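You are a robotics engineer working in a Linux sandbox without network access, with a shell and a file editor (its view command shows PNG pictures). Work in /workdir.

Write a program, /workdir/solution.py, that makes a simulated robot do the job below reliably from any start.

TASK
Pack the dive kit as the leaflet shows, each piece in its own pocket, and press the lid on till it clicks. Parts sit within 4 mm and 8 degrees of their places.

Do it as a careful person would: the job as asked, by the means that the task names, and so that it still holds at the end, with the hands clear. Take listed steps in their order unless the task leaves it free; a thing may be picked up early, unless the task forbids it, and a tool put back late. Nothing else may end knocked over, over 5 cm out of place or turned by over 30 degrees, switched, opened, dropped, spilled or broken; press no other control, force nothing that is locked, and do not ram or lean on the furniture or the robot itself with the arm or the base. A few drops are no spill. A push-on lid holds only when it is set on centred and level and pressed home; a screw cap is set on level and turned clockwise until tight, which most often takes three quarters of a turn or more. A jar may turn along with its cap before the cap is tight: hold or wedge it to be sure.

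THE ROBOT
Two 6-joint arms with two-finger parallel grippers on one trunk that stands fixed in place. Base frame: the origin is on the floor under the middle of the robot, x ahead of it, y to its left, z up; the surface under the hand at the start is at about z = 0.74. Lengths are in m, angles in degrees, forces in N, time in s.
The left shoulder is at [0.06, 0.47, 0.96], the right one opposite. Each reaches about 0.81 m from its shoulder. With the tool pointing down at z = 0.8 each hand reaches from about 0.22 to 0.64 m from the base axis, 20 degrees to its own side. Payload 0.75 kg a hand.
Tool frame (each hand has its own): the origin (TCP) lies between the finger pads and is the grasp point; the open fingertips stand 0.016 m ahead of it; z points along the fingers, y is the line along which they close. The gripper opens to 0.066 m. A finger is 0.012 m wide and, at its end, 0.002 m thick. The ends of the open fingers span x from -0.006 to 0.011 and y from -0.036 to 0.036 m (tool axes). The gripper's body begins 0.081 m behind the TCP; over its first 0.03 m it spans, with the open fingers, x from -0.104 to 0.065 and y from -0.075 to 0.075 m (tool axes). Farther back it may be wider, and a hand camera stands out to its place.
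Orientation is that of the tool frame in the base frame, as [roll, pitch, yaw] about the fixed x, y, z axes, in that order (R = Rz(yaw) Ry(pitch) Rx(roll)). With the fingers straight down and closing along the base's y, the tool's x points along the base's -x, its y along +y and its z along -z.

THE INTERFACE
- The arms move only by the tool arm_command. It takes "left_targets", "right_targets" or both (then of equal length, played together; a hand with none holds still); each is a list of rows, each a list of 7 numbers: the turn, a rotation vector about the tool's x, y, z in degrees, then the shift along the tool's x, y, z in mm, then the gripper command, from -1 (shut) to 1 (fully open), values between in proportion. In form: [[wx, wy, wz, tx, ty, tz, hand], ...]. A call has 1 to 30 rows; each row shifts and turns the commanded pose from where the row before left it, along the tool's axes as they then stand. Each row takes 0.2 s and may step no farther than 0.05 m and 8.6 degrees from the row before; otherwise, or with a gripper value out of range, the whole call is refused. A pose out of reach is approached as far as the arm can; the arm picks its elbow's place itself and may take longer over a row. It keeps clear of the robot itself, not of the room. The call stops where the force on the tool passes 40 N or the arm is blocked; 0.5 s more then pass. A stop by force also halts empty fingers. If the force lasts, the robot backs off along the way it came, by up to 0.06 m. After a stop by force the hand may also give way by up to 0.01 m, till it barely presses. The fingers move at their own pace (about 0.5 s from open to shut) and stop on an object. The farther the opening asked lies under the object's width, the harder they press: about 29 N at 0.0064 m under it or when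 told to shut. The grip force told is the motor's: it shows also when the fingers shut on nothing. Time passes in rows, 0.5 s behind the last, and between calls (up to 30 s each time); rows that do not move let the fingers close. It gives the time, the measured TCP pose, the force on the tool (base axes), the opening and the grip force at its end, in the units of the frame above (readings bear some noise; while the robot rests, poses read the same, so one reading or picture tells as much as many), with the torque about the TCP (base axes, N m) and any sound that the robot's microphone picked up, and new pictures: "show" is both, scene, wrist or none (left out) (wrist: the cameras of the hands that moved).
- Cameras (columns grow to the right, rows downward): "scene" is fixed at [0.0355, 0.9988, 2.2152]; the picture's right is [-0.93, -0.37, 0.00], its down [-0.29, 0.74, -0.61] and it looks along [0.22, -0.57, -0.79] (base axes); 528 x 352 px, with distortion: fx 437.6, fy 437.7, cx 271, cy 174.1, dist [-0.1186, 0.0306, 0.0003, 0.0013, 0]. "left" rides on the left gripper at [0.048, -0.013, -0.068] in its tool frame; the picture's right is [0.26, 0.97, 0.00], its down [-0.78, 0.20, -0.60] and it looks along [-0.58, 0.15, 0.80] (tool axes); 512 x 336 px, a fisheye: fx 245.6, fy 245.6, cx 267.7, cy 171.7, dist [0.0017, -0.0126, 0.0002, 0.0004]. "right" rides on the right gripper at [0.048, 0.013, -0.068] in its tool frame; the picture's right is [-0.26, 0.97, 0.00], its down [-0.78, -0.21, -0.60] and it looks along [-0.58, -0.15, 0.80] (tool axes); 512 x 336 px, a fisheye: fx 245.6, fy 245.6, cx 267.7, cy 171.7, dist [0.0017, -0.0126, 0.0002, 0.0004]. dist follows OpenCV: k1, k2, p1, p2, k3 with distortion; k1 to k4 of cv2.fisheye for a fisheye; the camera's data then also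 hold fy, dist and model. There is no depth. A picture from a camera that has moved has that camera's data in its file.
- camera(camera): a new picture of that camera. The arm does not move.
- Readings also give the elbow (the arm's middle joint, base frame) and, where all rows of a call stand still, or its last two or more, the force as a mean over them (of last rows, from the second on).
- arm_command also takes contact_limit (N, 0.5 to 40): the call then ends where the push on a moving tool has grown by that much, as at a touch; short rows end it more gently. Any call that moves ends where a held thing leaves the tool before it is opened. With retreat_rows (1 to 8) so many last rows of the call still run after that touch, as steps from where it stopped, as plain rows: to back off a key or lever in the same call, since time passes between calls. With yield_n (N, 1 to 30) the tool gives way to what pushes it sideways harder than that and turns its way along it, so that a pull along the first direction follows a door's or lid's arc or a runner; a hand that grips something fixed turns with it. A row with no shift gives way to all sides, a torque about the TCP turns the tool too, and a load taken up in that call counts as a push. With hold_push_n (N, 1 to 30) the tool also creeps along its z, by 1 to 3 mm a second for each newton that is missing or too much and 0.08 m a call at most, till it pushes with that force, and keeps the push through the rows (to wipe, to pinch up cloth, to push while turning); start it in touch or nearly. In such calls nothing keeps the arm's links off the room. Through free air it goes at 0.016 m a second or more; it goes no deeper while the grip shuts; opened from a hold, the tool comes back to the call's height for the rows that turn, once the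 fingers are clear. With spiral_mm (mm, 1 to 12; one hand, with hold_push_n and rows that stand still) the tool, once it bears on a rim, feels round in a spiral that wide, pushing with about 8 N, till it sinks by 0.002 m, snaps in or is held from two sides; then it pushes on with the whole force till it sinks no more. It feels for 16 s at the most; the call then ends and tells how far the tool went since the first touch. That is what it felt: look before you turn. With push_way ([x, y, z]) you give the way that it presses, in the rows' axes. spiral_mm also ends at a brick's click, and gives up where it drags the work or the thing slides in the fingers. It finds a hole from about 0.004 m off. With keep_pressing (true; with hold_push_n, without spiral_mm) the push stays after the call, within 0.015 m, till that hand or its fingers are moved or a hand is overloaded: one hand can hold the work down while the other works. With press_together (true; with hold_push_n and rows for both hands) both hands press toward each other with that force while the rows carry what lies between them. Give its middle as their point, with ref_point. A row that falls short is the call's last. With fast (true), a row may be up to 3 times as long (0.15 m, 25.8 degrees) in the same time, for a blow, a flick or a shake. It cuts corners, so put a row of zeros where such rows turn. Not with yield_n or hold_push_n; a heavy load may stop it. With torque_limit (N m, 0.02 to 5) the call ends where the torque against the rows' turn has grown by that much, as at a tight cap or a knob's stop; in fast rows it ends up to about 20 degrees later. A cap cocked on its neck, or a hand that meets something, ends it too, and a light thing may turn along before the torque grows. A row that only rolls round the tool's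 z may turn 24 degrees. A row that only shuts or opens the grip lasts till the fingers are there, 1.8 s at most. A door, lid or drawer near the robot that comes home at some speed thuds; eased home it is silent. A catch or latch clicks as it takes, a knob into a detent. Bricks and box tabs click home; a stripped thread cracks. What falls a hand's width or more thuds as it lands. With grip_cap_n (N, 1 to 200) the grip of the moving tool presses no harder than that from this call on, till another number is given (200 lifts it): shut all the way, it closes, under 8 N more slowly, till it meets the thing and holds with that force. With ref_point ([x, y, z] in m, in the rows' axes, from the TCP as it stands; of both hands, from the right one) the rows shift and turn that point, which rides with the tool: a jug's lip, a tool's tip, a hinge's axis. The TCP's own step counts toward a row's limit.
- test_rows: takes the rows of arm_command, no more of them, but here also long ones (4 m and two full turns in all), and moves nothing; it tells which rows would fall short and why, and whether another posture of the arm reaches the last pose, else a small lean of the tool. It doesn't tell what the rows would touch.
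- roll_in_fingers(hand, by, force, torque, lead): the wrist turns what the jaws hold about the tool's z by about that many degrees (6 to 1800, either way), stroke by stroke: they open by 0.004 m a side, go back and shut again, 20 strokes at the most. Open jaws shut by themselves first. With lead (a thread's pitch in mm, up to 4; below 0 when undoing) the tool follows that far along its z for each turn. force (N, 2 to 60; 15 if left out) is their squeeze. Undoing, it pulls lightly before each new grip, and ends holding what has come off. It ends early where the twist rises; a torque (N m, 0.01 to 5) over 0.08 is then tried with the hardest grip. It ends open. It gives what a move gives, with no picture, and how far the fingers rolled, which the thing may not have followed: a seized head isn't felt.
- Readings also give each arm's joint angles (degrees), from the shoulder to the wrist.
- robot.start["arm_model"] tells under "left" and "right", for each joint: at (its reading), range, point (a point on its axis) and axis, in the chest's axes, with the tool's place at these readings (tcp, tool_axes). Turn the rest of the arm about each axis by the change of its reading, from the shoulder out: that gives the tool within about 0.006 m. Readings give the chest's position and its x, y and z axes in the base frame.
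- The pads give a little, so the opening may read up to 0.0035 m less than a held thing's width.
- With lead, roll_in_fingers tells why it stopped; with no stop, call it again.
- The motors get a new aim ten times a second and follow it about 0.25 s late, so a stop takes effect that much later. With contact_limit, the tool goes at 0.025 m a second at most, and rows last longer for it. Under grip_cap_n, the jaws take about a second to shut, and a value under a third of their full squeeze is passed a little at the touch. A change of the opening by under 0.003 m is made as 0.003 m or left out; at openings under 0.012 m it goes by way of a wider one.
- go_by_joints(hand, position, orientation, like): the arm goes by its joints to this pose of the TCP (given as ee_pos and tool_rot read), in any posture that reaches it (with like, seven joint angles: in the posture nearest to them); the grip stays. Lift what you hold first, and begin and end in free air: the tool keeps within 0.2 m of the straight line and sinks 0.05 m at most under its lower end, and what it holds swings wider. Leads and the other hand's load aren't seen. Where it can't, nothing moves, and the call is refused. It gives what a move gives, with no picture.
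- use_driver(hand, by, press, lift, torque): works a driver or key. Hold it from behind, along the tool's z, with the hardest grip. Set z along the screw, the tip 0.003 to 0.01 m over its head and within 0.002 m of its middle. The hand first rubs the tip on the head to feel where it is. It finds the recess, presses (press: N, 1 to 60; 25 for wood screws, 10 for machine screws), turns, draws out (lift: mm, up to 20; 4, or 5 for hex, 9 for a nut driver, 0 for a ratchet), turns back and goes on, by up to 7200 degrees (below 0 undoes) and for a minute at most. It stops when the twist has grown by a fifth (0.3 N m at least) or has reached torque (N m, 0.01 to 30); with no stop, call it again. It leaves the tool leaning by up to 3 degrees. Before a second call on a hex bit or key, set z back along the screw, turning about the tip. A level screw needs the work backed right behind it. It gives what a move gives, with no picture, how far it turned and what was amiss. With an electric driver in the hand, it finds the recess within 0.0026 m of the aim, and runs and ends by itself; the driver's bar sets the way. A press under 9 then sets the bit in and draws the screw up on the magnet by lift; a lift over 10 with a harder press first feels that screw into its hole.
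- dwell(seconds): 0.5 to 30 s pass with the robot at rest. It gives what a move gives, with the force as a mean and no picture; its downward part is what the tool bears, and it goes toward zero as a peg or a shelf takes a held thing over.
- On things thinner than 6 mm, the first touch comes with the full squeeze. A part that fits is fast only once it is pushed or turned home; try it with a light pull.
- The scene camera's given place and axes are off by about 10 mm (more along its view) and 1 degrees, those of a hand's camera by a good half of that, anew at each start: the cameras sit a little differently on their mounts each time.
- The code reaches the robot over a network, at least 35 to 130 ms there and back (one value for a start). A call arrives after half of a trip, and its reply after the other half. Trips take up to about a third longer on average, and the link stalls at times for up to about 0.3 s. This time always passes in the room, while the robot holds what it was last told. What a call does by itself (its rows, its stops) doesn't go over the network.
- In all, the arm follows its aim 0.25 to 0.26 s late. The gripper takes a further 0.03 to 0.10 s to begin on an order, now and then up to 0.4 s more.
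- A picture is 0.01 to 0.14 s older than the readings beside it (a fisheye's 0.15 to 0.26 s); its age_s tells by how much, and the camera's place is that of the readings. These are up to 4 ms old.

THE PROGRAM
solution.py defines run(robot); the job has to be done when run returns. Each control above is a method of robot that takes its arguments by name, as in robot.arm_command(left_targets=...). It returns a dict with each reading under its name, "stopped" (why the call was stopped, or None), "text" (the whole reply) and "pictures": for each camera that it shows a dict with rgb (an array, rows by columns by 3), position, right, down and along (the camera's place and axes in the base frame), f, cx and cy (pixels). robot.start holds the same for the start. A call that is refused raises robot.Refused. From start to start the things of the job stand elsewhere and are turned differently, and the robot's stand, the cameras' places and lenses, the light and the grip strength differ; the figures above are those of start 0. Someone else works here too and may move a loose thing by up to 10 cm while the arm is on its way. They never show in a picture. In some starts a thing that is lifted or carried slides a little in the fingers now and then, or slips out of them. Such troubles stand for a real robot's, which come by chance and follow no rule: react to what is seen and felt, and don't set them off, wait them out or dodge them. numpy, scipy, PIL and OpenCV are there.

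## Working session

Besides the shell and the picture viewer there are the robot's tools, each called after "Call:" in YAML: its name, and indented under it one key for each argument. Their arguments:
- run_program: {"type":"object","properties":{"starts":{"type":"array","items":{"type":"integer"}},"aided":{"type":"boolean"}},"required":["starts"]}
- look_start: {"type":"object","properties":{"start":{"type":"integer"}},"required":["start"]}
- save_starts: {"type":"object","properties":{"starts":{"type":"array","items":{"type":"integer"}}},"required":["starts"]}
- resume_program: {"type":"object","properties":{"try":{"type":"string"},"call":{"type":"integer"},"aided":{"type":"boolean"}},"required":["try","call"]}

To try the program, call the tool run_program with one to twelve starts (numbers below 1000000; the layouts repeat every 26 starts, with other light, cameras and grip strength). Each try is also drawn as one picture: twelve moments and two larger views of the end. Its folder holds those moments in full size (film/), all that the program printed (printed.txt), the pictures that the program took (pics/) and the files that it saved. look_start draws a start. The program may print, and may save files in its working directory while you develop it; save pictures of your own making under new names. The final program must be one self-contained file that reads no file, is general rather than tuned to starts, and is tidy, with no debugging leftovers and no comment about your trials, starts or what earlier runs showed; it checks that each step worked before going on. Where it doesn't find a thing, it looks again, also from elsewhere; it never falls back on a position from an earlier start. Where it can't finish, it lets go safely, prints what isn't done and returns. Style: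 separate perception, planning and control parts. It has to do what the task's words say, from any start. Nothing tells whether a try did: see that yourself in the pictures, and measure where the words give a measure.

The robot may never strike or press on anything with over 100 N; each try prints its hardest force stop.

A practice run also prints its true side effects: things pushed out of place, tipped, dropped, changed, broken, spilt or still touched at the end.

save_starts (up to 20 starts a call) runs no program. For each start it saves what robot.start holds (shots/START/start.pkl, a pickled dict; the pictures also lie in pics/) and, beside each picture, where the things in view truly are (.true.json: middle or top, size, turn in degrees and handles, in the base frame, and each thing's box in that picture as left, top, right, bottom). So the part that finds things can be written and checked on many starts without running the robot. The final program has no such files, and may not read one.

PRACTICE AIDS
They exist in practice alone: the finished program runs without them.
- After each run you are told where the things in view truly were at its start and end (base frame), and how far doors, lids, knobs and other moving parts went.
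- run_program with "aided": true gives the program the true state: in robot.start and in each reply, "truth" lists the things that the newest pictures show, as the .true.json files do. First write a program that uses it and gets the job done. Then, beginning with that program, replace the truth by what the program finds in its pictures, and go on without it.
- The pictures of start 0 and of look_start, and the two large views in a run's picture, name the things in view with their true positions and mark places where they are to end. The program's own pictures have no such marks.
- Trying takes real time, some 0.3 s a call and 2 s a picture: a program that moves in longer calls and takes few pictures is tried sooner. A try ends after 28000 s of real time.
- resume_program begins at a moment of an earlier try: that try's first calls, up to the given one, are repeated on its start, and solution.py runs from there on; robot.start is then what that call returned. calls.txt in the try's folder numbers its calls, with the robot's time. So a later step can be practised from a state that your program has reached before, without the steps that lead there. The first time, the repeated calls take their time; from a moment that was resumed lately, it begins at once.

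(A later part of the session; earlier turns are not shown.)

```bash
cd /workdir; cat src/30_vision.py src/34_calibration.py
```

```text
# ======================================================================
# Perception: pictures and the fitting of shapes to their edges
# ======================================================================

HUES = {YELLOW: (48, 16), GREEN: (148, 28), BLUE: (220, 18), RED: (357, 12),
        PURPLE: (280, 28), ORANGE: (27, 12)}


def tone_match(colour, tone):
    """How well colours, relative to the grey of the work board, fit a tone: 0 to 1."""
    high, low = colour.max(-1), colour.min(-1)
    saturation = (high - low) / (high + 0.08)
    if tone == DARK:
        return ramp(high, 0.72, 0.5) * ramp(high - low, 0.3, 0.18)
    if tone == WHITE:
        return ramp(low, 0.5, 0.85) * ramp(saturation, 0.26, 0.16)
    if tone == SILVER:
        return ramp(low, 0.35, 0.6) * ramp(saturation, 0.3, 0.2)
    if tone not in HUES:
        return np.full(high.shape, 0.5)
    red, green, blue = np.moveaxis(colour, -1, 0)
    hue = np.degrees(np.arctan2(np.sqrt(3) * (green - blue), 2 * red - green - blue))
    centre, width = HUES[tone]
    vivid = ramp(saturation, 0.42, 0.55) if tone == BLUE else ramp(saturation, 0.25, 0.45)
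    return ramp(np.abs(wrap(hue - centre)), 1.4 * width, 0.8 * width) * vivid


def tones_match(colour, tones):
    """tone_match with one tone for each row of colours."""
    result = np.empty(colour.shape[:-1])
    for tone in np.unique(tones):
        result[tones == tone] = tone_match(colour[tones == tone], tone)
    return result


class Lens:
    """A hand camera's fisheye projection."""

    def __init__(self, picture):
        self.focal = np.array([picture['f'], picture['fy']])
        self.centre = np.array([picture['cx'], picture['cy']])
        self.distortion = np.array(picture['dist'])
        height, width = picture['rgb'].shape[:2]
        self.size = np.array([width, height])
        self.grid = self.rays(np.dstack(np.meshgrid(np.arange(width), np.arange(height))))
        lit = (picture['rgb'].max(2) > 8).astype(np.uint8)
        radius = norm(self.grid[..., :2])
        rim = np.quantile(radius[lit > 0], 0.997)
        self.field = cv2.erode((radius < rim).astype(np.uint8), np.ones((7, 7)), borderValue=0) > 0

    def stretch(self, angle):
        return 1 + np.polyval(np.append(self.distortion[::-1], 0), angle * angle)

    def pixels(self, points):
        side = norm(points[..., :2]) + 1e-9
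        angle = np.arctan2(side, points[..., 2])
        scale = angle * self.stretch(angle) / side
        return self.centre + self.focal * points[..., :2] * scale[..., None]

    def rays(self, pixels):
        flat = (pixels - self.centre) / self.focal
        bent = angle = norm(flat) + 1e-9
        for _ in range(6):
            angle = bent / self.stretch(angle)
        return np.concatenate([flat * (np.sin(angle) / bent)[..., None],
                               np.cos(angle)[..., None]], -1)

    def within(self, pixels, mask):
        column, row = np.moveaxis(np.clip(pixels.round().astype(int), 0, self.size - 1), -1, 0)
        return mask[row, column]

    def cover(self, shape, placed, margin):
        """The pixels that a shape, at a pose in the camera's frame, covers."""
        covered = np.zeros(self.size[::-1], np.uint8)
        into_shape = inverse(placed)
        far = carry(into_shape, self.grid[1::3, 1::3].reshape(-1, 3) * 1000.0)
        coarse = shape.blocks(into_shape[:3, 3], far, 0.0).reshape(self.grid[1::3, 1::3].shape[:2])
        coarse = np.kron(coarse, np.ones((3, 3), np.uint8))[:self.size[1], :self.size[0]]
        covered[:coarse.shape[0], :coarse.shape[1]] = coarse
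        return cv2.dilate(covered, cv2.getStructuringElement(cv2.MORPH_ELLIPSE, (2 * margin + 1,) * 2)) > 0


class View:
    """One picture with the camera's pose, the joint readings and the usable pixels."""

    def __init__(self, rgb, lens, camera, clear, joints=None):
        self.lens, self.camera, self.joints = lens, camera, joints
        self.clear = clear
        self.colour = rgb / self.neutral_grey(rgb)

    def neutral_grey(self, rgb):
        """The commonest pale, unsaturated colour, as a reference for exposure and colour cast."""
        colours = rgb[::3, ::3][self.clear[::3, ::3]].astype(np.float32)
        high = colours.max(1)
        pale = (high - colours.min(1) < 0.17 * high) & (high > 0.6 * np.quantile(high, 0.8))
        return np.median(colours[pale] if pale.sum() > 300 else colours, 0) + 1.0

    def pixels(self, points):
        return self.lens.pixels(carry(inverse(self.camera), points))

    def usable(self, pixels):
        return self.lens.within(pixels, self.clear)

    def sample(self, pixels, image=None):
        flat = pixels.astype(np.float32).reshape(-1, 2)
        grid = np.resize(flat, (len(flat) // 1000 + 1, 1000, 2))
        values = cv2.remap(self.colour if image is None else image, grid, None, cv2.INTER_LINEAR)
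        return values.reshape(1000 * len(grid), -1)[:len(flat)].reshape(pixels.shape[:-1] + (-1,))

    @cached_property
    def background(self):
        """How pale the surroundings of each pixel are."""
        pale = np.where(self.clear, self.colour.min(2), 1.0)
        return cv2.medianBlur(np.clip(128 * pale, 0, 255).astype(np.uint8), 81) / np.float32(128)


def hidden(view, points, others, margin=0.0):
    """Which points the others, pairs of a body and its pose, hide from the camera."""
    eye = view.camera[:3, 3]
    result = np.zeros(len(points), bool)
    for body, placed in others:
        near = norm(np.cross(unit(points - eye), placed[:3, 3] - eye)) < body.extent + 2
        if near.any():
            into_body = inverse(placed)
            result[near] |= body.blocks(carry(into_body, eye), carry(into_body, points[near]), margin)
    return result


@dataclass
class Matches:
    """Contour points, each with the plane through the camera in which its edge was seen."""
    point: np.ndarray
    plane: np.ndarray
    weight: np.ndarray
    worth: np.ndarray       # what each point counts for the fit's quality
    expected: float         # the worth of all points that ought to show
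    whole: float            # and of all that would with nothing in the way

    def residuals(self, view, placed):
        """Distances from the seen edges in pixels, and their change with a nudge of the pose."""
        points = carry(placed, self.point)
        sight = points - view.camera[:3, 3]
        slope = self.plane @ view.camera[:3, :3].T * (view.lens.focal[0] / norm(sight))[:, None]
        turning = np.radians(np.cross(points - placed[:3, 3], slope))
        return dot(sight, slope), np.hstack([slope, turning])


def match_edges(view, shape, placed, reach, others=()):
    """Look for each contour point's edge within reach pixels across it."""
    eye = carry(inverse(placed), view.camera[:3, 3])
    contour = shape.contour(eye, placed[2, :3])
    points = carry(placed, contour.point)
    length = norm(np.cross(contour.tangent, unit(contour.point - eye)))
    whole = length[contour.certain].sum()
    shown = view.usable(view.pixels(points)) & ~hidden(view, points, others) & (contour.certain | (reach <= 3))
    contour, length = contour[shown], length[shown]
    if not shown.any():
        return Matches(contour.point, contour.point, length, length, 0.0, whole)
    seen_from = inverse(view.camera) @ placed
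    points = carry(seen_from, contour.point)
    pixel_size = norm(points)[:, None] / view.lens.focal[0]
    outward = contour.outward @ seen_from[:3, :3].T * pixel_size
    tangent = contour.tangent @ seen_from[:3, :3].T * pixel_size
    centre = view.lens.pixels(points)
    across = view.lens.pixels(points + outward) - centre
    along = unit(view.lens.pixels(points + tangent) - centre)
    steps = np.arange(-reach - 1.5, reach + 1.51, 0.5)
    line = centre[:, None] + across[:, None] * steps[:, None]
    profile = view.sample(line[:, :, None] + along[:, None, None] * np.arange(-1, 2)[:, None]).mean(2)
    contrast = norm(profile[:, 2:] - profile[:, :-2])
    peak, before, after = contrast[:, 2:-2], contrast[:, 1:-3], contrast[:, 3:-1]
    fitting = tones_match(profile, contour.tone)
    toned = fitting[:, :-6] * (1 - 0.6 * fitting[:, 6:])
    toned[~contour.certain | (contour.tone == ANY)] = 0.5
    dim = contour.tone == DIM
    toned[dim] = ramp((profile[dim, 5:-1] - profile[dim, 1:-5]).mean(-1), 0.0, 0.1) - 0.1
    strength = ramp(peak, 0.02, 0.2) ** 0.5 * (0.1 + toned) * ((peak >= before) & (peak > after))
    strength *= view.usable(line[:, 3:-3])
    best = (strength * np.exp(-(steps[3:-3] / reach) ** 2)).argmax(1)
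    peak, before, after, strength = (values[np.arange(len(best)), best]
                                     for values in (peak, before, after, strength))
    offset = steps[3:-3][best] + 0.25 * (before - after) / np.minimum(before - 2 * peak + after, -1e-6)
    plane = unit(np.cross(tangent, points + outward * offset[:, None]))
    found = strength > 0.1
    weight = ramp(strength, 0.0, 0.5) * np.where(contour.certain, 1.0, 0.4) * length
    worth = ramp(strength, 0.1, 0.25) * contour.certain * length
    return Matches(contour.point[found], plane[found], weight[found], worth[found],
                   length[contour.certain].sum(), whole)


@dataclass
class Fit:
    pose: np.ndarray
    information: np.ndarray     # what the pictures alone tell about a nudge of the pose
    quality: float              # share of the visible contour that lies on fitting edges
    shown: float                # share of the contour that is visible
    support: float              # number of visible contour points

    @property
    def evidence(self):
        """How much more of the views this fit explains than chance would."""
        return self.support * (self.quality - 0.3)


def strongest(fits):
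    return max([Fit(np.eye(4), np.zeros((6, 6)), 0.0, 0.0, 0.0), *fits], key=lambda fit: fit.evidence)


LOOSE = spread(15, 15, 15, 15, 15, 15)
SHIFT_ONLY = spread(0.3, 0.3, 0.3, 0.01, 0.01, 0.01)
CAMERA_PLAY = 0.9


def adjust(matches, placed, reach, prior, anchor):
    """The pose that best suits pairs of matches and their view; stray edges count ever less."""
    weight = np.concatenate([match.weight for match, _ in matches])
    for scale in (0.6 * reach, 0.4 * reach, 0.25 * reach):
        residual, slope = map(np.concatenate, zip(*(
            match.residuals(view, placed) for match, view in matches)))
        trusted = slope.T * (weight / (1 + (residual / scale) ** 2))
        information = trusted @ slope
        step = -np.linalg.solve(information + prior,
                                trusted @ residual + prior @ twist_between(anchor, placed))
        placed = nudge(placed, step)
    close = ramp(np.abs(residual + slope @ step), 1.3, 0.7)
    agreeing = close @ np.concatenate([match.worth for match, _ in matches])
    expected, whole = np.sum([(match.expected, match.whole) for match, _ in matches], 0)
    return Fit(placed, information, agreeing / (expected + 3.0), expected / (whole + 1e-9), expected)


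def fit_shape(shape, guess, views, reaches=(8, 5, 3, 2, 2), prior=LOOSE, others=(), anchor=None):
    """Move a shape until its contours lie on the edges in the views; prior ties it to anchor.

    Of several views, each may give way a little, as the cameras' places are not known exactly.
    """
    placed, anchor = guess, guess if anchor is None else anchor
    eased = [copy.copy(view) for view in views]
    for reach in reaches:
        matches = [(match_edges(view, shape, placed, reach, others), view) for view in eased]
        fit = adjust(matches, placed, reach, prior, anchor)
        placed = fit.pose
        for (match, view), given in zip(matches, views) if len(views) > 1 and reach <= 5 else ():
            alone = adjust([(match, view)], placed, reach, SHIFT_ONLY, placed).pose
            shift = (view.camera - given.camera + placed - alone)[:3, 3]
            view.camera = pose(shift * CAMERA_PLAY / max(norm(shift), CAMERA_PLAY)) @ given.camera
    return fit


def score_poses(shape, candidates, shifts, views, width, others=()):
    """Share of the contour that has a fitting edge within width mm, for each pose and shift."""
    agreeing, expected = np.zeros((2, len(candidates), len(shifts)))
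    for view, (index, placed) in itertools.product(views, enumerate(candidates)):
        contour = shape.contour(carry(inverse(placed), view.camera[:3, 3]), placed[2, :3])
        contour = contour[contour.certain]
        contour = contour[::len(contour.point) // 70 + 1]
        if not len(contour.point):
            continue
        points = carry(placed, contour.point)[:, None] + shifts
        across = (contour.outward @ placed[:3, :3].T * width)[:, None]
        pixels = view.pixels(np.stack([points - across, points + across], 1))
        seen = view.usable(pixels).all(1) & ~hidden(view, points[:, len(shifts) // 2], others)[:, None]
        colour = view.sample(pixels)
        fitting = tones_match(colour, contour.tone)
        edge = ramp(norm(colour[:, 0] - colour[:, 1]), 0.05, 0.35)
        agreeing[index] += (seen * edge * fitting[:, 0] * (1 - 0.5 * fitting[:, 1])).sum(0)
        expected[index] += seen.sum(0)
    return agreeing / (expected + 12.0)


def level_shifts(reach, step):
    steps = np.arange(-int(reach / step), int(reach / step) + 1) * step
    return at_height(np.dstack(np.meshgrid(steps, steps)).reshape(-1, 2), 0)


def best_guesses(shape, candidates, shifts, views, width, count, others=(), allowed=True):
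    """The most promising of the shifted candidates that are not alike, as pairs of score and pose."""
    scores = allowed * score_poses(shape, candidates, shifts, views, width, others)
    guesses, scores = pose(shifts[scores.argmax(1)]) @ np.array(candidates), scores.max(1)
    chosen = []
    while len(chosen) < count and scores.max() >= 0:
        chosen.append((scores.max(), guesses[scores.argmax()]))
        distances, angles = gap(chosen[-1][1], guesses)
        scores[(distances < 2 * width) & (angles < 10)] = -1.0
    return chosen


# ======================================================================
# Perception: finding the case and calibrating the arms on it
# ======================================================================

def find_mount(lens, nominal, pictures):
    """The camera's pose in the tool frame, from pictures of the fingers at known openings."""
    seen = [(View(rgb, lens, np.eye(4), lens.field), fingertips(opening)) for rgb, opening in pictures]
    anchor = tool = inverse(nominal)
    prior = spread(5, 5, 5, 0.7, 0.7, 0.7)
    for reach in (30, 20, 12, 8, 5, 3, 2):
        matches = [(match_edges(view, shape, tool, reach), view) for view, shape in seen]
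        tool = adjust(matches, tool, reach, prior, anchor).pose
    return inverse(tool)


def find_case(view):
    """Search a view for a dark rectangle in an orange rim, and fit the case to it."""
    cell, centre = 5.0, view.camera[:3, 3] * (1, 1, 0) + (0, 0, FOAM_TOP)
    grid = centre + level_shifts(500, cell)
    pixels = view.pixels(grid).reshape(2 * (int(np.sqrt(len(grid))),) + (2,))
    colour, usable = view.sample(pixels), view.usable(pixels)
    orange, dark = (np.float32(tone_match(colour, tone) * usable) for tone in (ORANGE, DARK))
    near = level_shifts(200, cell).reshape(81, 81, 3)
    guesses = []
    for yaw in range(0, 180, 10):
        outside = (np.abs(near @ about(Z_AXIS, yaw)[:3, :3]) - CASE.high)[..., :2].max(-1)
        ring, inside = np.exp(-(outside / 15) ** 2), 0.2 * (outside < -15)
        score = cv2.filter2D(orange, -1, ring - 3 * inside) + cv2.filter2D(dark, -1, inside)
        guesses.append((score.max(), pose(grid[score.argmax()], (0, 0, yaw))))
    guesses.sort(key=lambda guess: -guess[0])
    return max((acquire_case(view, guess @ about(Z_AXIS, turn))
                for _, guess in guesses[:3] for turn in (0, 180)), key=lambda fit: fit.quality)


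def acquire_case(view, guess):
    """Fit the case in a view whose camera pose may be some degrees off."""
    fit = fit_shape(CASE, guess, [view])
    if fit.quality < 0.8:
        candidates = [nudge(guess, (0, 0, rise, 0, 0, turn))
                      for rise in (-16, 0, 16) for turn in (-6, -3, 0, 3, 6)]
        for _, start in best_guesses(CASE, candidates, level_shifts(40, 4), [view], 4, 4):
            fit = max(fit, fit_shape(CASE, start, [view], (10, 8, 6, 4, 3, 2, 2)),
                      key=lambda other: other.quality)
    return fit


class Sighting:
    """Where a hand's camera saw the case at given joint readings."""

    ARM_SCATTER = np.diag(np.square([0.3, 0.3, 0.3, 0.08, 0.08, 0.08]))

    def __init__(self, view, fit):
        self.joints = view.joints
        self.seen = inverse(view.camera) @ fit.pose
        covariance = np.linalg.inv(fit.information + LOOSE) + self.ARM_SCATTER
        self.whiten = np.linalg.inv(np.linalg.cholesky(covariance))


ERROR_SIZES = np.array([3.0] * 6 + [6.0] * 3 + [0.5] * 3 + [1.5] * 3 + [0.5] * 3)


def set_errors(kinematics, errors):
    """Joint zero offsets, then the twists of the arm's stand and of the hand on its wrist."""
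    shoulder = pose(kinematics.shoulder)
    kinematics.offsets = errors[:6]
    kinematics.stand = nudge(shoulder, errors[6:12]) @ inverse(shoulder)
    kinematics.flange = nudge(np.eye(4), errors[12:])


def calibrate(arms, case):
    """Fit each arm's errors so that all its sightings put the case at one level pose.

    Returns that pose and how far the sightings stay from it, in standard deviations.
    """
    def place(values):
        x, y, yaw = values[:3]
        return nudge(case, (x, y, 0, 0, 0, yaw))

    def misfits(values):
        result = []
        for arm, errors in zip(arms, values[3:].reshape(len(arms), -1)):
            set_errors(arm.kinematics, errors)
            joints, seen, whiten = (np.array([getattr(sighting, name) for sighting in arm.sightings])
                                    for name in ('joints', 'seen', 'whiten'))
            twists = twist_between(place(values), arm.kinematics.tool(joints) @ arm.mount @ seen)
            result.append(np.einsum('nij,nj->ni', whiten, twists))
        return np.concatenate(result)

    sizes = np.concatenate([(100.0, 100.0, 20.0), np.tile(ERROR_SIZES, len(arms))])
    values = least_squares(lambda values: np.append(misfits(values), values / sizes),
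                           np.zeros(len(sizes)), x_scale=sizes, loss='soft_l1', f_scale=2.0).x
    return place(values), norm(misfits(values)) / np.sqrt(6)
```

```bash
cd /workdir; cat src/36_parts.py
```

```text
# ======================================================================
# Perception: the parts on the table
# ======================================================================

SURE, FOUND, GONE = 0.76, 0.58, 0.3     # fit qualities at which a part is there, likely there, or not
LEVEL = spread(8, 8, 0.5, 0.3, 0.3, 10)
RESTING = spread(6, 6, 3, 6, 6, 10)
ANY_WAY_UP = pose(turn=Rotation.random(500, random_state=0).as_rotvec(degrees=True))


def needed(kind):
    return 1 if kind is LID else len(POCKETS[kind.name])


def telltale(view, pixels, tone, levels):
    """How much the pixels look like a part of a tone, and unlike the tops at these levels.

    Pale parts have dark patches too. The foam is dark; the rack and the screw block are white.
    """
    colour = view.sample(pixels)
    if tone in HUES:
        return tone_match(colour, tone)
    dark = tone_match(colour, DARK) * (levels <= BOARD_TOP if tone != DARK else levels < FOAM_TOP)
    if tone == DARK:
        return dark
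    brighter = colour.min(-1) - view.sample(pixels, view.background)[..., 0]
    pale = tone_match(colour, WHITE) * ((levels <= BOARD_TOP) | (levels >= FOAM_TOP))
    return np.maximum(ramp(brighter, 0.1, 0.25) * pale, dark)


def contacts_seen(kind, placed, views, others):
    """Whether the views show gold contacts where a pose puts them: from -1, plainly not, to 1."""
    along = kind.contacts * np.append((-1.1, 1.1), np.linspace(-0.5, 0.5, 11))
    points = carry(placed, [(x, 0, kind.shape.low[2]) for x in along])
    votes = voters = 0.0
    for view in views if kind.contacts else ():
        pixels = view.pixels(points)
        shown = view.usable(pixels) & ~hidden(view, points, others)
        if shown[:2].any() and shown[2:].mean() > 0.6:
            red, _, blue = view.sample(pixels).T
            warmth = (red - blue) / (red + blue + 0.05)
            excess = warmth[2:][shown[2:]].mean() - warmth[:2][shown[:2]].mean()
            facing = ramp(dot(unit(points.mean(0) - view.camera[:3, 3]), placed[:3, 2]), 0.15, 0.45)
            votes += facing * (2 * ramp(excess, 0.02, 0.09) - 1)
            voters += facing
    return votes / (voters + 0.3)


class Bench:
    """What is known about the things on the table."""

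    def __init__(self, case):
        self.frame = self.case = case       # the case has a little play in its fixture
        self.leaflet = (LEAFLET_ROOM, case)
        self.parts = []
        self.lost = []                      # where parts were before they went missing
        self.blocked = []                   # places where a part could not be put down

    def screens(self, but=None):
        """All that stands on the table, as pairs of a body and its pose."""
        return ([(body, self.frame) for body in (CRADLE, RACK, SCREW_BLOCK)]
                + [(CASE, self.case), self.leaflet]
                + [(part.kind.shape, part.pose) for part in self.parts if part is not but])

    def obstacles(self, but=None):
        return ([(body, self.frame) for body in (TABLE, BOARD, SIDE_WALL)] + [(TRUNK, np.eye(4))]
                + self.screens(but))

    def level(self, points):
        """Height of the top, or the floor of the pocket or slot, that lies under each point."""
        local = carry(inverse(self.frame), points)[..., :2]
        height = np.zeros(local.shape[:-1])
        pockets = itertools.chain(*POCKETS.values())
        for body, hollows in ((TABLE, ()), (BOARD, ()), (SCREW_BLOCK, ()), (RACK, SLOTS), (CASE, pockets)):
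            over = ((local > body.low[:2]) & (local < body.high[:2])).all(-1)
            height[over] = body.high[2]
            for hollow in hollows if over.any() else ():
                height[hollow.holds(local)] -= hollow.depth
        return FOAM_TOP + height

    def hover(self, shape, placed):
        """How far a shape is above the tops under it, at a pose or a stack of poses."""
        centres, radii = shape.balls
        points = carry(placed, centres)
        return (points[..., 2] - radii - self.level(points)).min(-1)

    def of_kind(self, kind):
        return [part for part in self.parts if part.kind is kind]

    def missing(self):
        """The kinds that are not all accounted for, those that are easiest to tell first."""
        kinds = [kind for kind in (LID, *KIT) if len(self.of_kind(kind)) < needed(kind)]
        return sorted(kinds, key=lambda kind: (kind.tone not in HUES, -kind.shape.size.prod()))

    def best_views(self, views, point, but=None, count=3):
        """The nearest of the views that show a place."""
        around = point + level_shifts(15, 15)
        screens = self.screens(but)
        worth = [(view.usable(view.pixels(around)) & ~hidden(view, around, screens)).mean() ** 2
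                 / norm(view.camera[:3, 3] - point) for view in views]
        return [views[index] for index in np.argsort(worth)[::-1][:count] if worth[index] > 0.2 * max(worth)]

    def find_leaflet(self, views):
        candidates = self.frame @ pose((50, 210, TABLE_TOP - FOAM_TOP)) @ about(Z_AXIS, np.arange(-24, 25, 4))
        others = [(CASE, self.case)]
        fit = max((fit_shape(LEAFLET, guess, views, (12, 8, 5, 3, 2), LEVEL, others)
                   for _, guess in best_guesses(LEAFLET, candidates, level_shifts(110, 7), views[::2], 7, 2, others)),
                  key=lambda fit: fit.quality)
        if fit.quality > FOUND:
            self.leaflet = (LEAFLET, fit.pose)
        return fit.quality > FOUND

    def ground(self, cell, height):
        """A grid of points at a height over the tops, and which of them are clear of all known things."""
        xs, ys = (np.arange(low, high, cell) for low, high in TABLE_SPAN.T)
        points = carry(self.frame, at_height(np.dstack(np.meshgrid(xs, ys)).reshape(-1, 2), -1.0))
        over_case = CASE.distance(carry(inverse(self.case), points)) < 0
        points[:, 2] = np.where(over_case, FOAM_TOP, self.level(points)) + height
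        free = np.all([body.distance(carry(inverse(placed), points)) > 3 for body, placed in self.screens()], 0)
        return points, free, (len(ys), len(xs))

    def open_ground(self, cell, height):
        points, free, _ = self.ground(cell, height)
        return points[free & (points[:, 2] <= BOARD_TOP + height)]

    def likely_spots(self, kind, views, height, count=8, cell=4.0):
        """Places at a height where the views agree on something of the kind's tone that is not yet known."""
        points, free, size = self.ground(cell, height)
        screens = self.screens()
        votes, voters = np.zeros((2, len(points)))
        for view in views:
            eye = view.camera[:3, 3]
            near = np.flatnonzero(free & (norm(points - eye) < 550))
            if not len(near):
                continue
            pixels = view.pixels(points[near])
            weight = view.usable(pixels) * ramp(norm(points[near] - eye), 550, 200)
            vote = weight * telltale(view, pixels, kind.tone, points[near, 2] - height)
            sights = points[near[vote > 0]] - eye
            behind = eye + sights * (1 - (height - 2) / sights[:, 2:])
            weight[vote > 0] *= ~hidden(view, behind, screens, 2.0)
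            votes[near] += vote * (weight > 0)
            voters[near] += weight
        share = cv2.GaussianBlur((votes / (voters + 0.2)).reshape(size), (0, 0), (3 + 0.15 * kind.grips[0].width) / cell)
        peaks = np.flatnonzero((share == cv2.dilate(share, np.ones((9, 9)))) & (share > 0.15))
        return list(points[peaks[np.argsort(-share.flat[peaks])[:count]]])

    def slot_spots(self):
        """Places over the rack's slots in which nothing is known to stand."""
        spots = carry(self.frame, [(slot.x, slot.y, RACK.high[2] + 8) for slot in SLOTS])
        return [spot for spot in spots if all(norm(part.pose[:3, 3] - spot) > 15 for part in self.parts)]

    def resting_poses(self, kind, spot, rests):
        """The rests, turned every way, on each top about a spot."""
        levels = self.level(spot + level_shifts(12, 6))
        low = levels <= BOARD_TOP
        levels[low] = levels[low].sum() / max(low.sum(), 1)
        poses = []
        for level, rest in itertools.product(np.unique(levels), rests):
            period = 360 / kind.folds if abs(rest[2, 2]) > 0.9 else 360
            turns = about(Z_AXIS, np.arange(0, period, 7.5 if kind.shape.extent > 50 else 15))
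            poses += list(pose((*spot[:2], level - kind.shape.bottom(rest))) @ turns @ rest)
        return np.array(poses)

    def tipped_poses(self, shape, placed):
        """A pose tipped every way, as over an edge, and let down till it touches."""
        tips = [(0, 0, 0, *(tilt * np.array(way)), turn) for tilt in (12, 25)
                for way in circle(2, sides=8) for turn in (-8, 8)]
        poses = nudge(placed, tips)
        poses[:, 2, 3] -= self.hover(shape, poses)
        return poses

    def levelled(self, kind, placed):
        """The nearest pose in which the part lies flat on a top, if there is one."""
        up = kind.nearest_up(placed)
        flat = nudge(placed, (0, 0, 0, *unit(np.cross(up, Z_AXIS)) * angle_between(up, Z_AXIS)))
        drop = self.hover(kind.shape, flat)
        return raised(flat, -drop) if angle_between(up, Z_AXIS) < 14 and abs(drop) < 6 else None

    def fit_resting(self, kind, guess, views, but=None, reaches=(8, 5, 3, 2, 2)):
        """Fit a part freely, then flat on its top, which stands unless it suits the views worse."""
        others = self.screens(but)
        fit = fit_shape(kind.shape, guess, views, reaches, RESTING, others)
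        flat = self.levelled(kind, fit.pose)
        if flat is not None:
            level = fit_shape(kind.shape, flat, views, (3, 2, 2), LEVEL, others)
            if level.quality > fit.quality - 0.06:
                return level
        return fit

    def judged(self, kind, fit, but=None):
        """A fit with less quality if the part would float, topple, stick in something or lie oddly."""
        placed, balls = fit.pose, kind.shape.balls
        others = [(part.kind.shape, part.pose) for part in self.parts if part is not but]
        room = min(clearance(placed[None], balls, others, 5.0)[0], self.hover(kind.shape, placed))
        propped = (np.ptp(self.level(carry(placed, balls[0]))) > 0
                   or clearance(placed[None], balls, self.screens(but), 5.0)[0] < 3)
        askew = 0.0 if propped else ramp(angle_between(kind.nearest_up(placed), Z_AXIS), 5, 10)
        perched = kind.shape.bottom(placed) > BOARD_TOP + 11 and any(
            body.distance(carry(inverse(self.frame), placed[:3, 3] - 25 * Z_AXIS)) < 0
            for body in (RACK, SCREW_BLOCK))
        slotted = (any(slot.holds(carry(inverse(self.frame), placed[:3, 3])) for slot in SLOTS)
                   and abs(placed[2, 1]) < 0.2)
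        odd = kind.nearest_up(placed, usual=True)[2] < 0.8
        pocketed = CASE.distance(carry(inverse(self.case), placed[:3, 3])) < 10
        faults = ramp(room, 2, 10) + ramp(room, -2, -8) + askew + ramp(fit.shown, 0.5, 0.2) * (not pocketed)
        return replace(fit, quality=fit.quality - 0.3 * faults - 0.15 * (perched and not slotted) - 0.08 * odd)

    def best_fit(self, kind, guesses, views, but=None):
        """Of the fits from some guesses, the one that explains most of the views."""
        return strongest(self.judged(kind, self.fit_resting(kind, guess, views, but), but) for guess in guesses)

    def identify(self, kind, spot, views, but=None, thorough=False):
        """The best fit of a kind about a spot; thorough also tries odd ways to lie."""
        views = self.best_views(views, spot, but)
        others, shape = self.screens(but), kind.shape

        def best_of(candidates, reach, count):
            shifts = level_shifts(reach, 3)
            heights = shape.bottom(candidates)[:, None] - self.level(candidates[:, None, :3, 3] + shifts)
            guesses = best_guesses(shape, candidates, shifts, views, 3, count, others, np.abs(heights - 2) < 11)
            return self.best_fit(kind, [guess for score, guess in guesses if score > 0.1], views, but)

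        rests = kind.rests if thorough else kind.rests[:kind.usual_rests]
        reach = 45 if shape.extent > 50 else 12 + 0.4 * shape.extent
        best = best_of(self.resting_poses(kind, spot, rests), reach, 2 + 2 * len(rests))
        if 0.25 < best.quality < 0.8 and kind is not LID:
            best = strongest([best, best_of(self.tipped_poses(shape, best.pose), 9, 4)])
        if thorough and views and best.quality < 0.65 and kind is not LID:
            poses = pose(spot) @ ANY_WAY_UP
            poses[:, 2, 3] -= self.hover(shape, poses)
            best = strongest([best, best_of(poses, 15, 8)])
        return best

    def search(self, views, extra_spots=(), thorough=False):
        """Look for all that is missing."""
        for kind in self.missing() if views else ():
            ranked = itertools.zip_longest(*(self.likely_spots(kind, views, height) for height in kind.probes))
            spots = [spot for spot in itertools.chain(*ranked) if spot is not None][:5 if thorough else 12]
            slots = self.slot_spots() if kind.shape.size[1] < 12 and not thorough else []
            wanted, fits = needed(kind) - len(self.of_kind(kind)), []
            for spot in [*extra_spots, *slots, *spots]:
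                if not any(kind.shape.distance(carry(inverse(fit.pose), spot)) < 4 for fit in fits):
                    fits = self.distinct([*fits, self.identify(kind, spot, views, thorough=thorough)])
                if sum(fit.quality > SURE for fit in fits) >= wanted:
                    break
            self.parts += [Part(kind, fit.pose, quality=fit.quality) for fit in fits[:wanted]]

    def distinct(self, fits):
        """The good fits, best first, without those at the place of a better one or of a known part."""
        places, kept = [part.pose[:3, 3] for part in self.parts], []
        for fit in sorted(fits, key=lambda fit: -fit.quality):
            if fit.quality > FOUND and all(norm(place - fit.pose[:3, 3]) > 10 for place in places):
                places.append(fit.pose[:3, 3])
                kept.append(fit)
        return kept

    def forget(self, part):
        self.parts.remove(part)
        self.lost.append(part.pose[:3, 3])

    def review(self, views, centre, but=None, radius=170.0):
        """Refit the loose parts about a place, and forget those that the views show to be gone."""
        for part in list(self.parts):
            place = part.pose[:3, 3]
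            if part.packed or part is but or norm(place - centre) > radius + part.kind.shape.extent:
                continue
            near = [view for view in views if norm(view.camera[:3, 3] - place) < 400]
            near = self.best_views(near, place, part)
            if near:
                fit = self.fit_resting(part.kind, part.pose, near, part, (5, 3, 2, 2))
                if fit.quality < GONE and fit.shown > 0.5:
                    self.forget(part)
                elif len(near) > 1 and self.judged(part.kind, fit, part).quality > max(FOUND, part.quality - 0.1):
                    part.pose = fit.pose

    def remeasure(self, part, views):
        """Fit a part afresh to near views; tells whether it is there."""
        kind, views = part.kind, self.best_views(views, part.pose[:3, 3], part)
        if not views:
            return False
        fit = self.best_fit(kind, [part.pose], views, part)
        if fit.quality < 0.85:
            other = self.identify(kind, part.pose[:3, 3], views, part, thorough=fit.quality < FOUND)
            fit = other if other.evidence > 1.05 * fit.evidence else fit
        fits = [fit] + [self.best_fit(kind, [fit.pose @ flip], views, part) for flip in kind.flips]
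        fit = max(fits, key=lambda fit: fit.evidence + 0.2 * fit.support * contacts_seen(
            kind, fit.pose, views, self.screens(part)))
        if fit.quality > FOUND - 0.05:
            part.pose, part.quality = fit.pose, fit.quality
        return fit.quality > FOUND - 0.05

    def confirm(self, part, view):
        """Correct a part's pose a little by one view; tells whether it is still there."""
        fit = fit_shape(part.kind.shape, part.pose, [view], (6, 4, 3, 2, 2),
                        spread(1.5, 1.5, 0.6, 1, 1, 2), self.screens(part))
        there = fit.quality > 0.4 and gap(part.pose, fit.pose)[0] < 5
        if there:
            part.pose = fit.pose
        return there

    def refit_case(self, views):
        others = [(part.kind.shape, part.pose) for part in self.parts]
        fit = fit_shape(CASE, self.case, views, (4, 3, 2, 2), spread(1, 1, 0.7, 0.2, 0.2, 0.3), others)
        return fit.pose if fit.quality > 0.45 else self.case

    def mouth(self, seat):
        """A point just over the pocket of a seat."""
        return carry(self.case, (*seat[:2, 3], 6.0))

    def fit_at_seat(self, part, seat, views):
        """Fit a part that ought to be at a seat, a pose in the case's frame."""
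        case = self.refit_case(views)
        seats = case @ seat @ part.kind.twins
        others = [(body, case if body is CASE else placed) for body, placed in self.screens(part)]
        fit = fit_shape(part.kind.shape, seats[gap(seats, part.pose)[1].argmin()], views, (6, 4, 3, 2, 2),
                        spread(1, 1, 1.5, 2, 2, 2), others)
        return replace(fit, pose=self.case @ inverse(case) @ fit.pose)

    def is_at_seat(self, kind, placed, seat):
        seats = self.case @ seat @ kind.twins
        offset = (placed - seats[0])[:3, 3]
        return (norm(offset[:2]) < 3.2 and offset[2] < 3.0 and gap(seats, placed)[1].min() < 11
                and angle_between(placed[:3, 2], Z_AXIS) < 6.5)

    def lean(self, part, seat):
        """How far the place where a packed part is gripped lies to the side of where it ought to."""
        middle = part.kind.grips[0].middle
        return (carry(part.pose, middle) - carry(self.case @ seat, middle)) * (1, 1, 0)

    def note_pose(self, part, seat, placed, views):
        """Take over a part's pose at its seat, turned over if contacts show on top."""
        if contacts_seen(part.kind, placed @ UPSIDE_DOWN, views, self.screens(part)) > 0.2:
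            placed = placed @ UPSIDE_DOWN
        part.pose, part.packed = placed, self.is_at_seat(part.kind, placed, seat)

    def check_plainly(self, part, seat, views):
        """Note a part as packed if the views plainly show it so."""
        fit = self.fit_at_seat(part, seat, views)
        if fit.quality > 0.72 and fit.shown > 0.15 and self.is_at_seat(part.kind, fit.pose, seat):
            self.note_pose(part, seat, fit.pose, views)

    def settle_doubt(self, part, seat, views):
        """Weigh a part's seat against other ways to lie there, and note whether it is packed."""
        fit = self.fit_at_seat(part, seat, views)
        other = self.identify(part.kind, fit.pose[:3, 3], views, part, thorough=fit.quality < 0.45)
        if other.quality > max(FOUND, fit.quality + 0.05) and other.evidence > 1.2 * fit.evidence:
            fit = other
        self.note_pose(part, seat, fit.pose, views)
        part.packed &= fit.quality > GONE


def edges_have_left(shape, old, new, before, after):
    """Whether the edges that a move from an old to a new pose would shift are gone from their pixels.

    The poses are in the camera's frame; before and after are views of that camera.
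    """
    contour, lens = shape.contour(inverse(old)[:3, 3]), after.lens
    start, end = (lens.pixels(carry(placed, contour.point)) for placed in (old, new))
    across = unit(lens.pixels(carry(old, contour.point + 0.3 * contour.outward)) - start)
    line = start[:, None] + across[:, None] * np.arange(-4, 4.1, 0.5)[:, None]
    then, now = (norm(colour[:, 2:] - colour[:, :-2]) for colour in (before.sample(line), after.sample(line)))
    peak = 3 + then[:, 3:-3].argmax(1)
    then, now = (np.take_along_axis(values, peak[:, None] + np.arange(-3, 4), 1) for values in (then, now))
    telling = ((np.abs(dot(end - start, across)) > 1.5) & after.usable(line).all(1)
               & (then[:, 3] > np.maximum(0.08, then.max(1) - 1e-6)))
    stayed = now[:, 2:5].max(1) > np.maximum(0.03, now.max(1) - 1e-6)
    return (telling & ~stayed).sum() > 2 + 1.2 * (telling & stayed).sum()


def fit_in_pinch(part, view, tips, skew):
    """The pose of a part that fingers, shutting askew about a point, may have turned towards square."""
    guesses = pose(tips) @ about(Z_AXIS, np.linspace(0, skew, 4)) @ pose(-tips) @ part.pose
    return max((fit_shape(part.kind.shape, guess, [view], prior=spread(3, 3, 1, 2, 2, 5)) for guess in guesses),
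               key=lambda fit: fit.quality).pose


def fit_in_hand(shape, view, tool, grasp, earlier):
    """The fit of a held part, and whether it has slid since an earlier view.

    The grasp is the tool's pose in the part's frame at that time.
    """
    believed = tool @ inverse(grasp)
    steady = fit_shape(shape, believed, [view], (5, 4, 3, 2, 2), spread(0.8, 0.5, 0.6, 1, 1.2, 1, axes=tool))
    if steady.quality > 0.85:
        return steady, False
    swings = tool @ pose(TIP, np.outer(np.arange(-48, 49, 6), Y_AXIS)) @ pose(-TIP) @ inverse(grasp)
    slides = level_shifts(16, 2)[:, (0, 2, 1)] @ tool[:3, :3].T
    guesses = [believed] + [guess for _, guess in best_guesses(shape, swings, slides, [view], 2, 3)]
    prior = spread(5, 0.6, 5, 1.5, 8, 1.5, axes=tool)

    def merit(fit):
        """A fit's quality, less for a long slide, above all an upward one, and nil off the fingers."""
        pinched = carry(inverse(fit.pose) @ tool, TIP - 3 * Z_AXIS)
        slide = carry(tool, TIP - 3 * Z_AXIS) - carry(believed, pinched)
        unlikely = 0.004 * norm(slide) + 0.015 * max(slide[2] - 4, 0) + 0.002 * gap(believed, fit.pose)[1]
        return (fit.quality - unlikely) * (shape.distance(pinched) < 2)

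    slid = max((fit_shape(shape, guess, [view], prior=prior) for guess in guesses), key=merit)
    old, new = inverse(view.camera) @ np.array([believed, slid.pose])
    if merit(slid) > max(steady.quality + 0.08, 0.42) and edges_have_left(shape, old, new, earlier, view):
        return slid, True
    return steady, False
```

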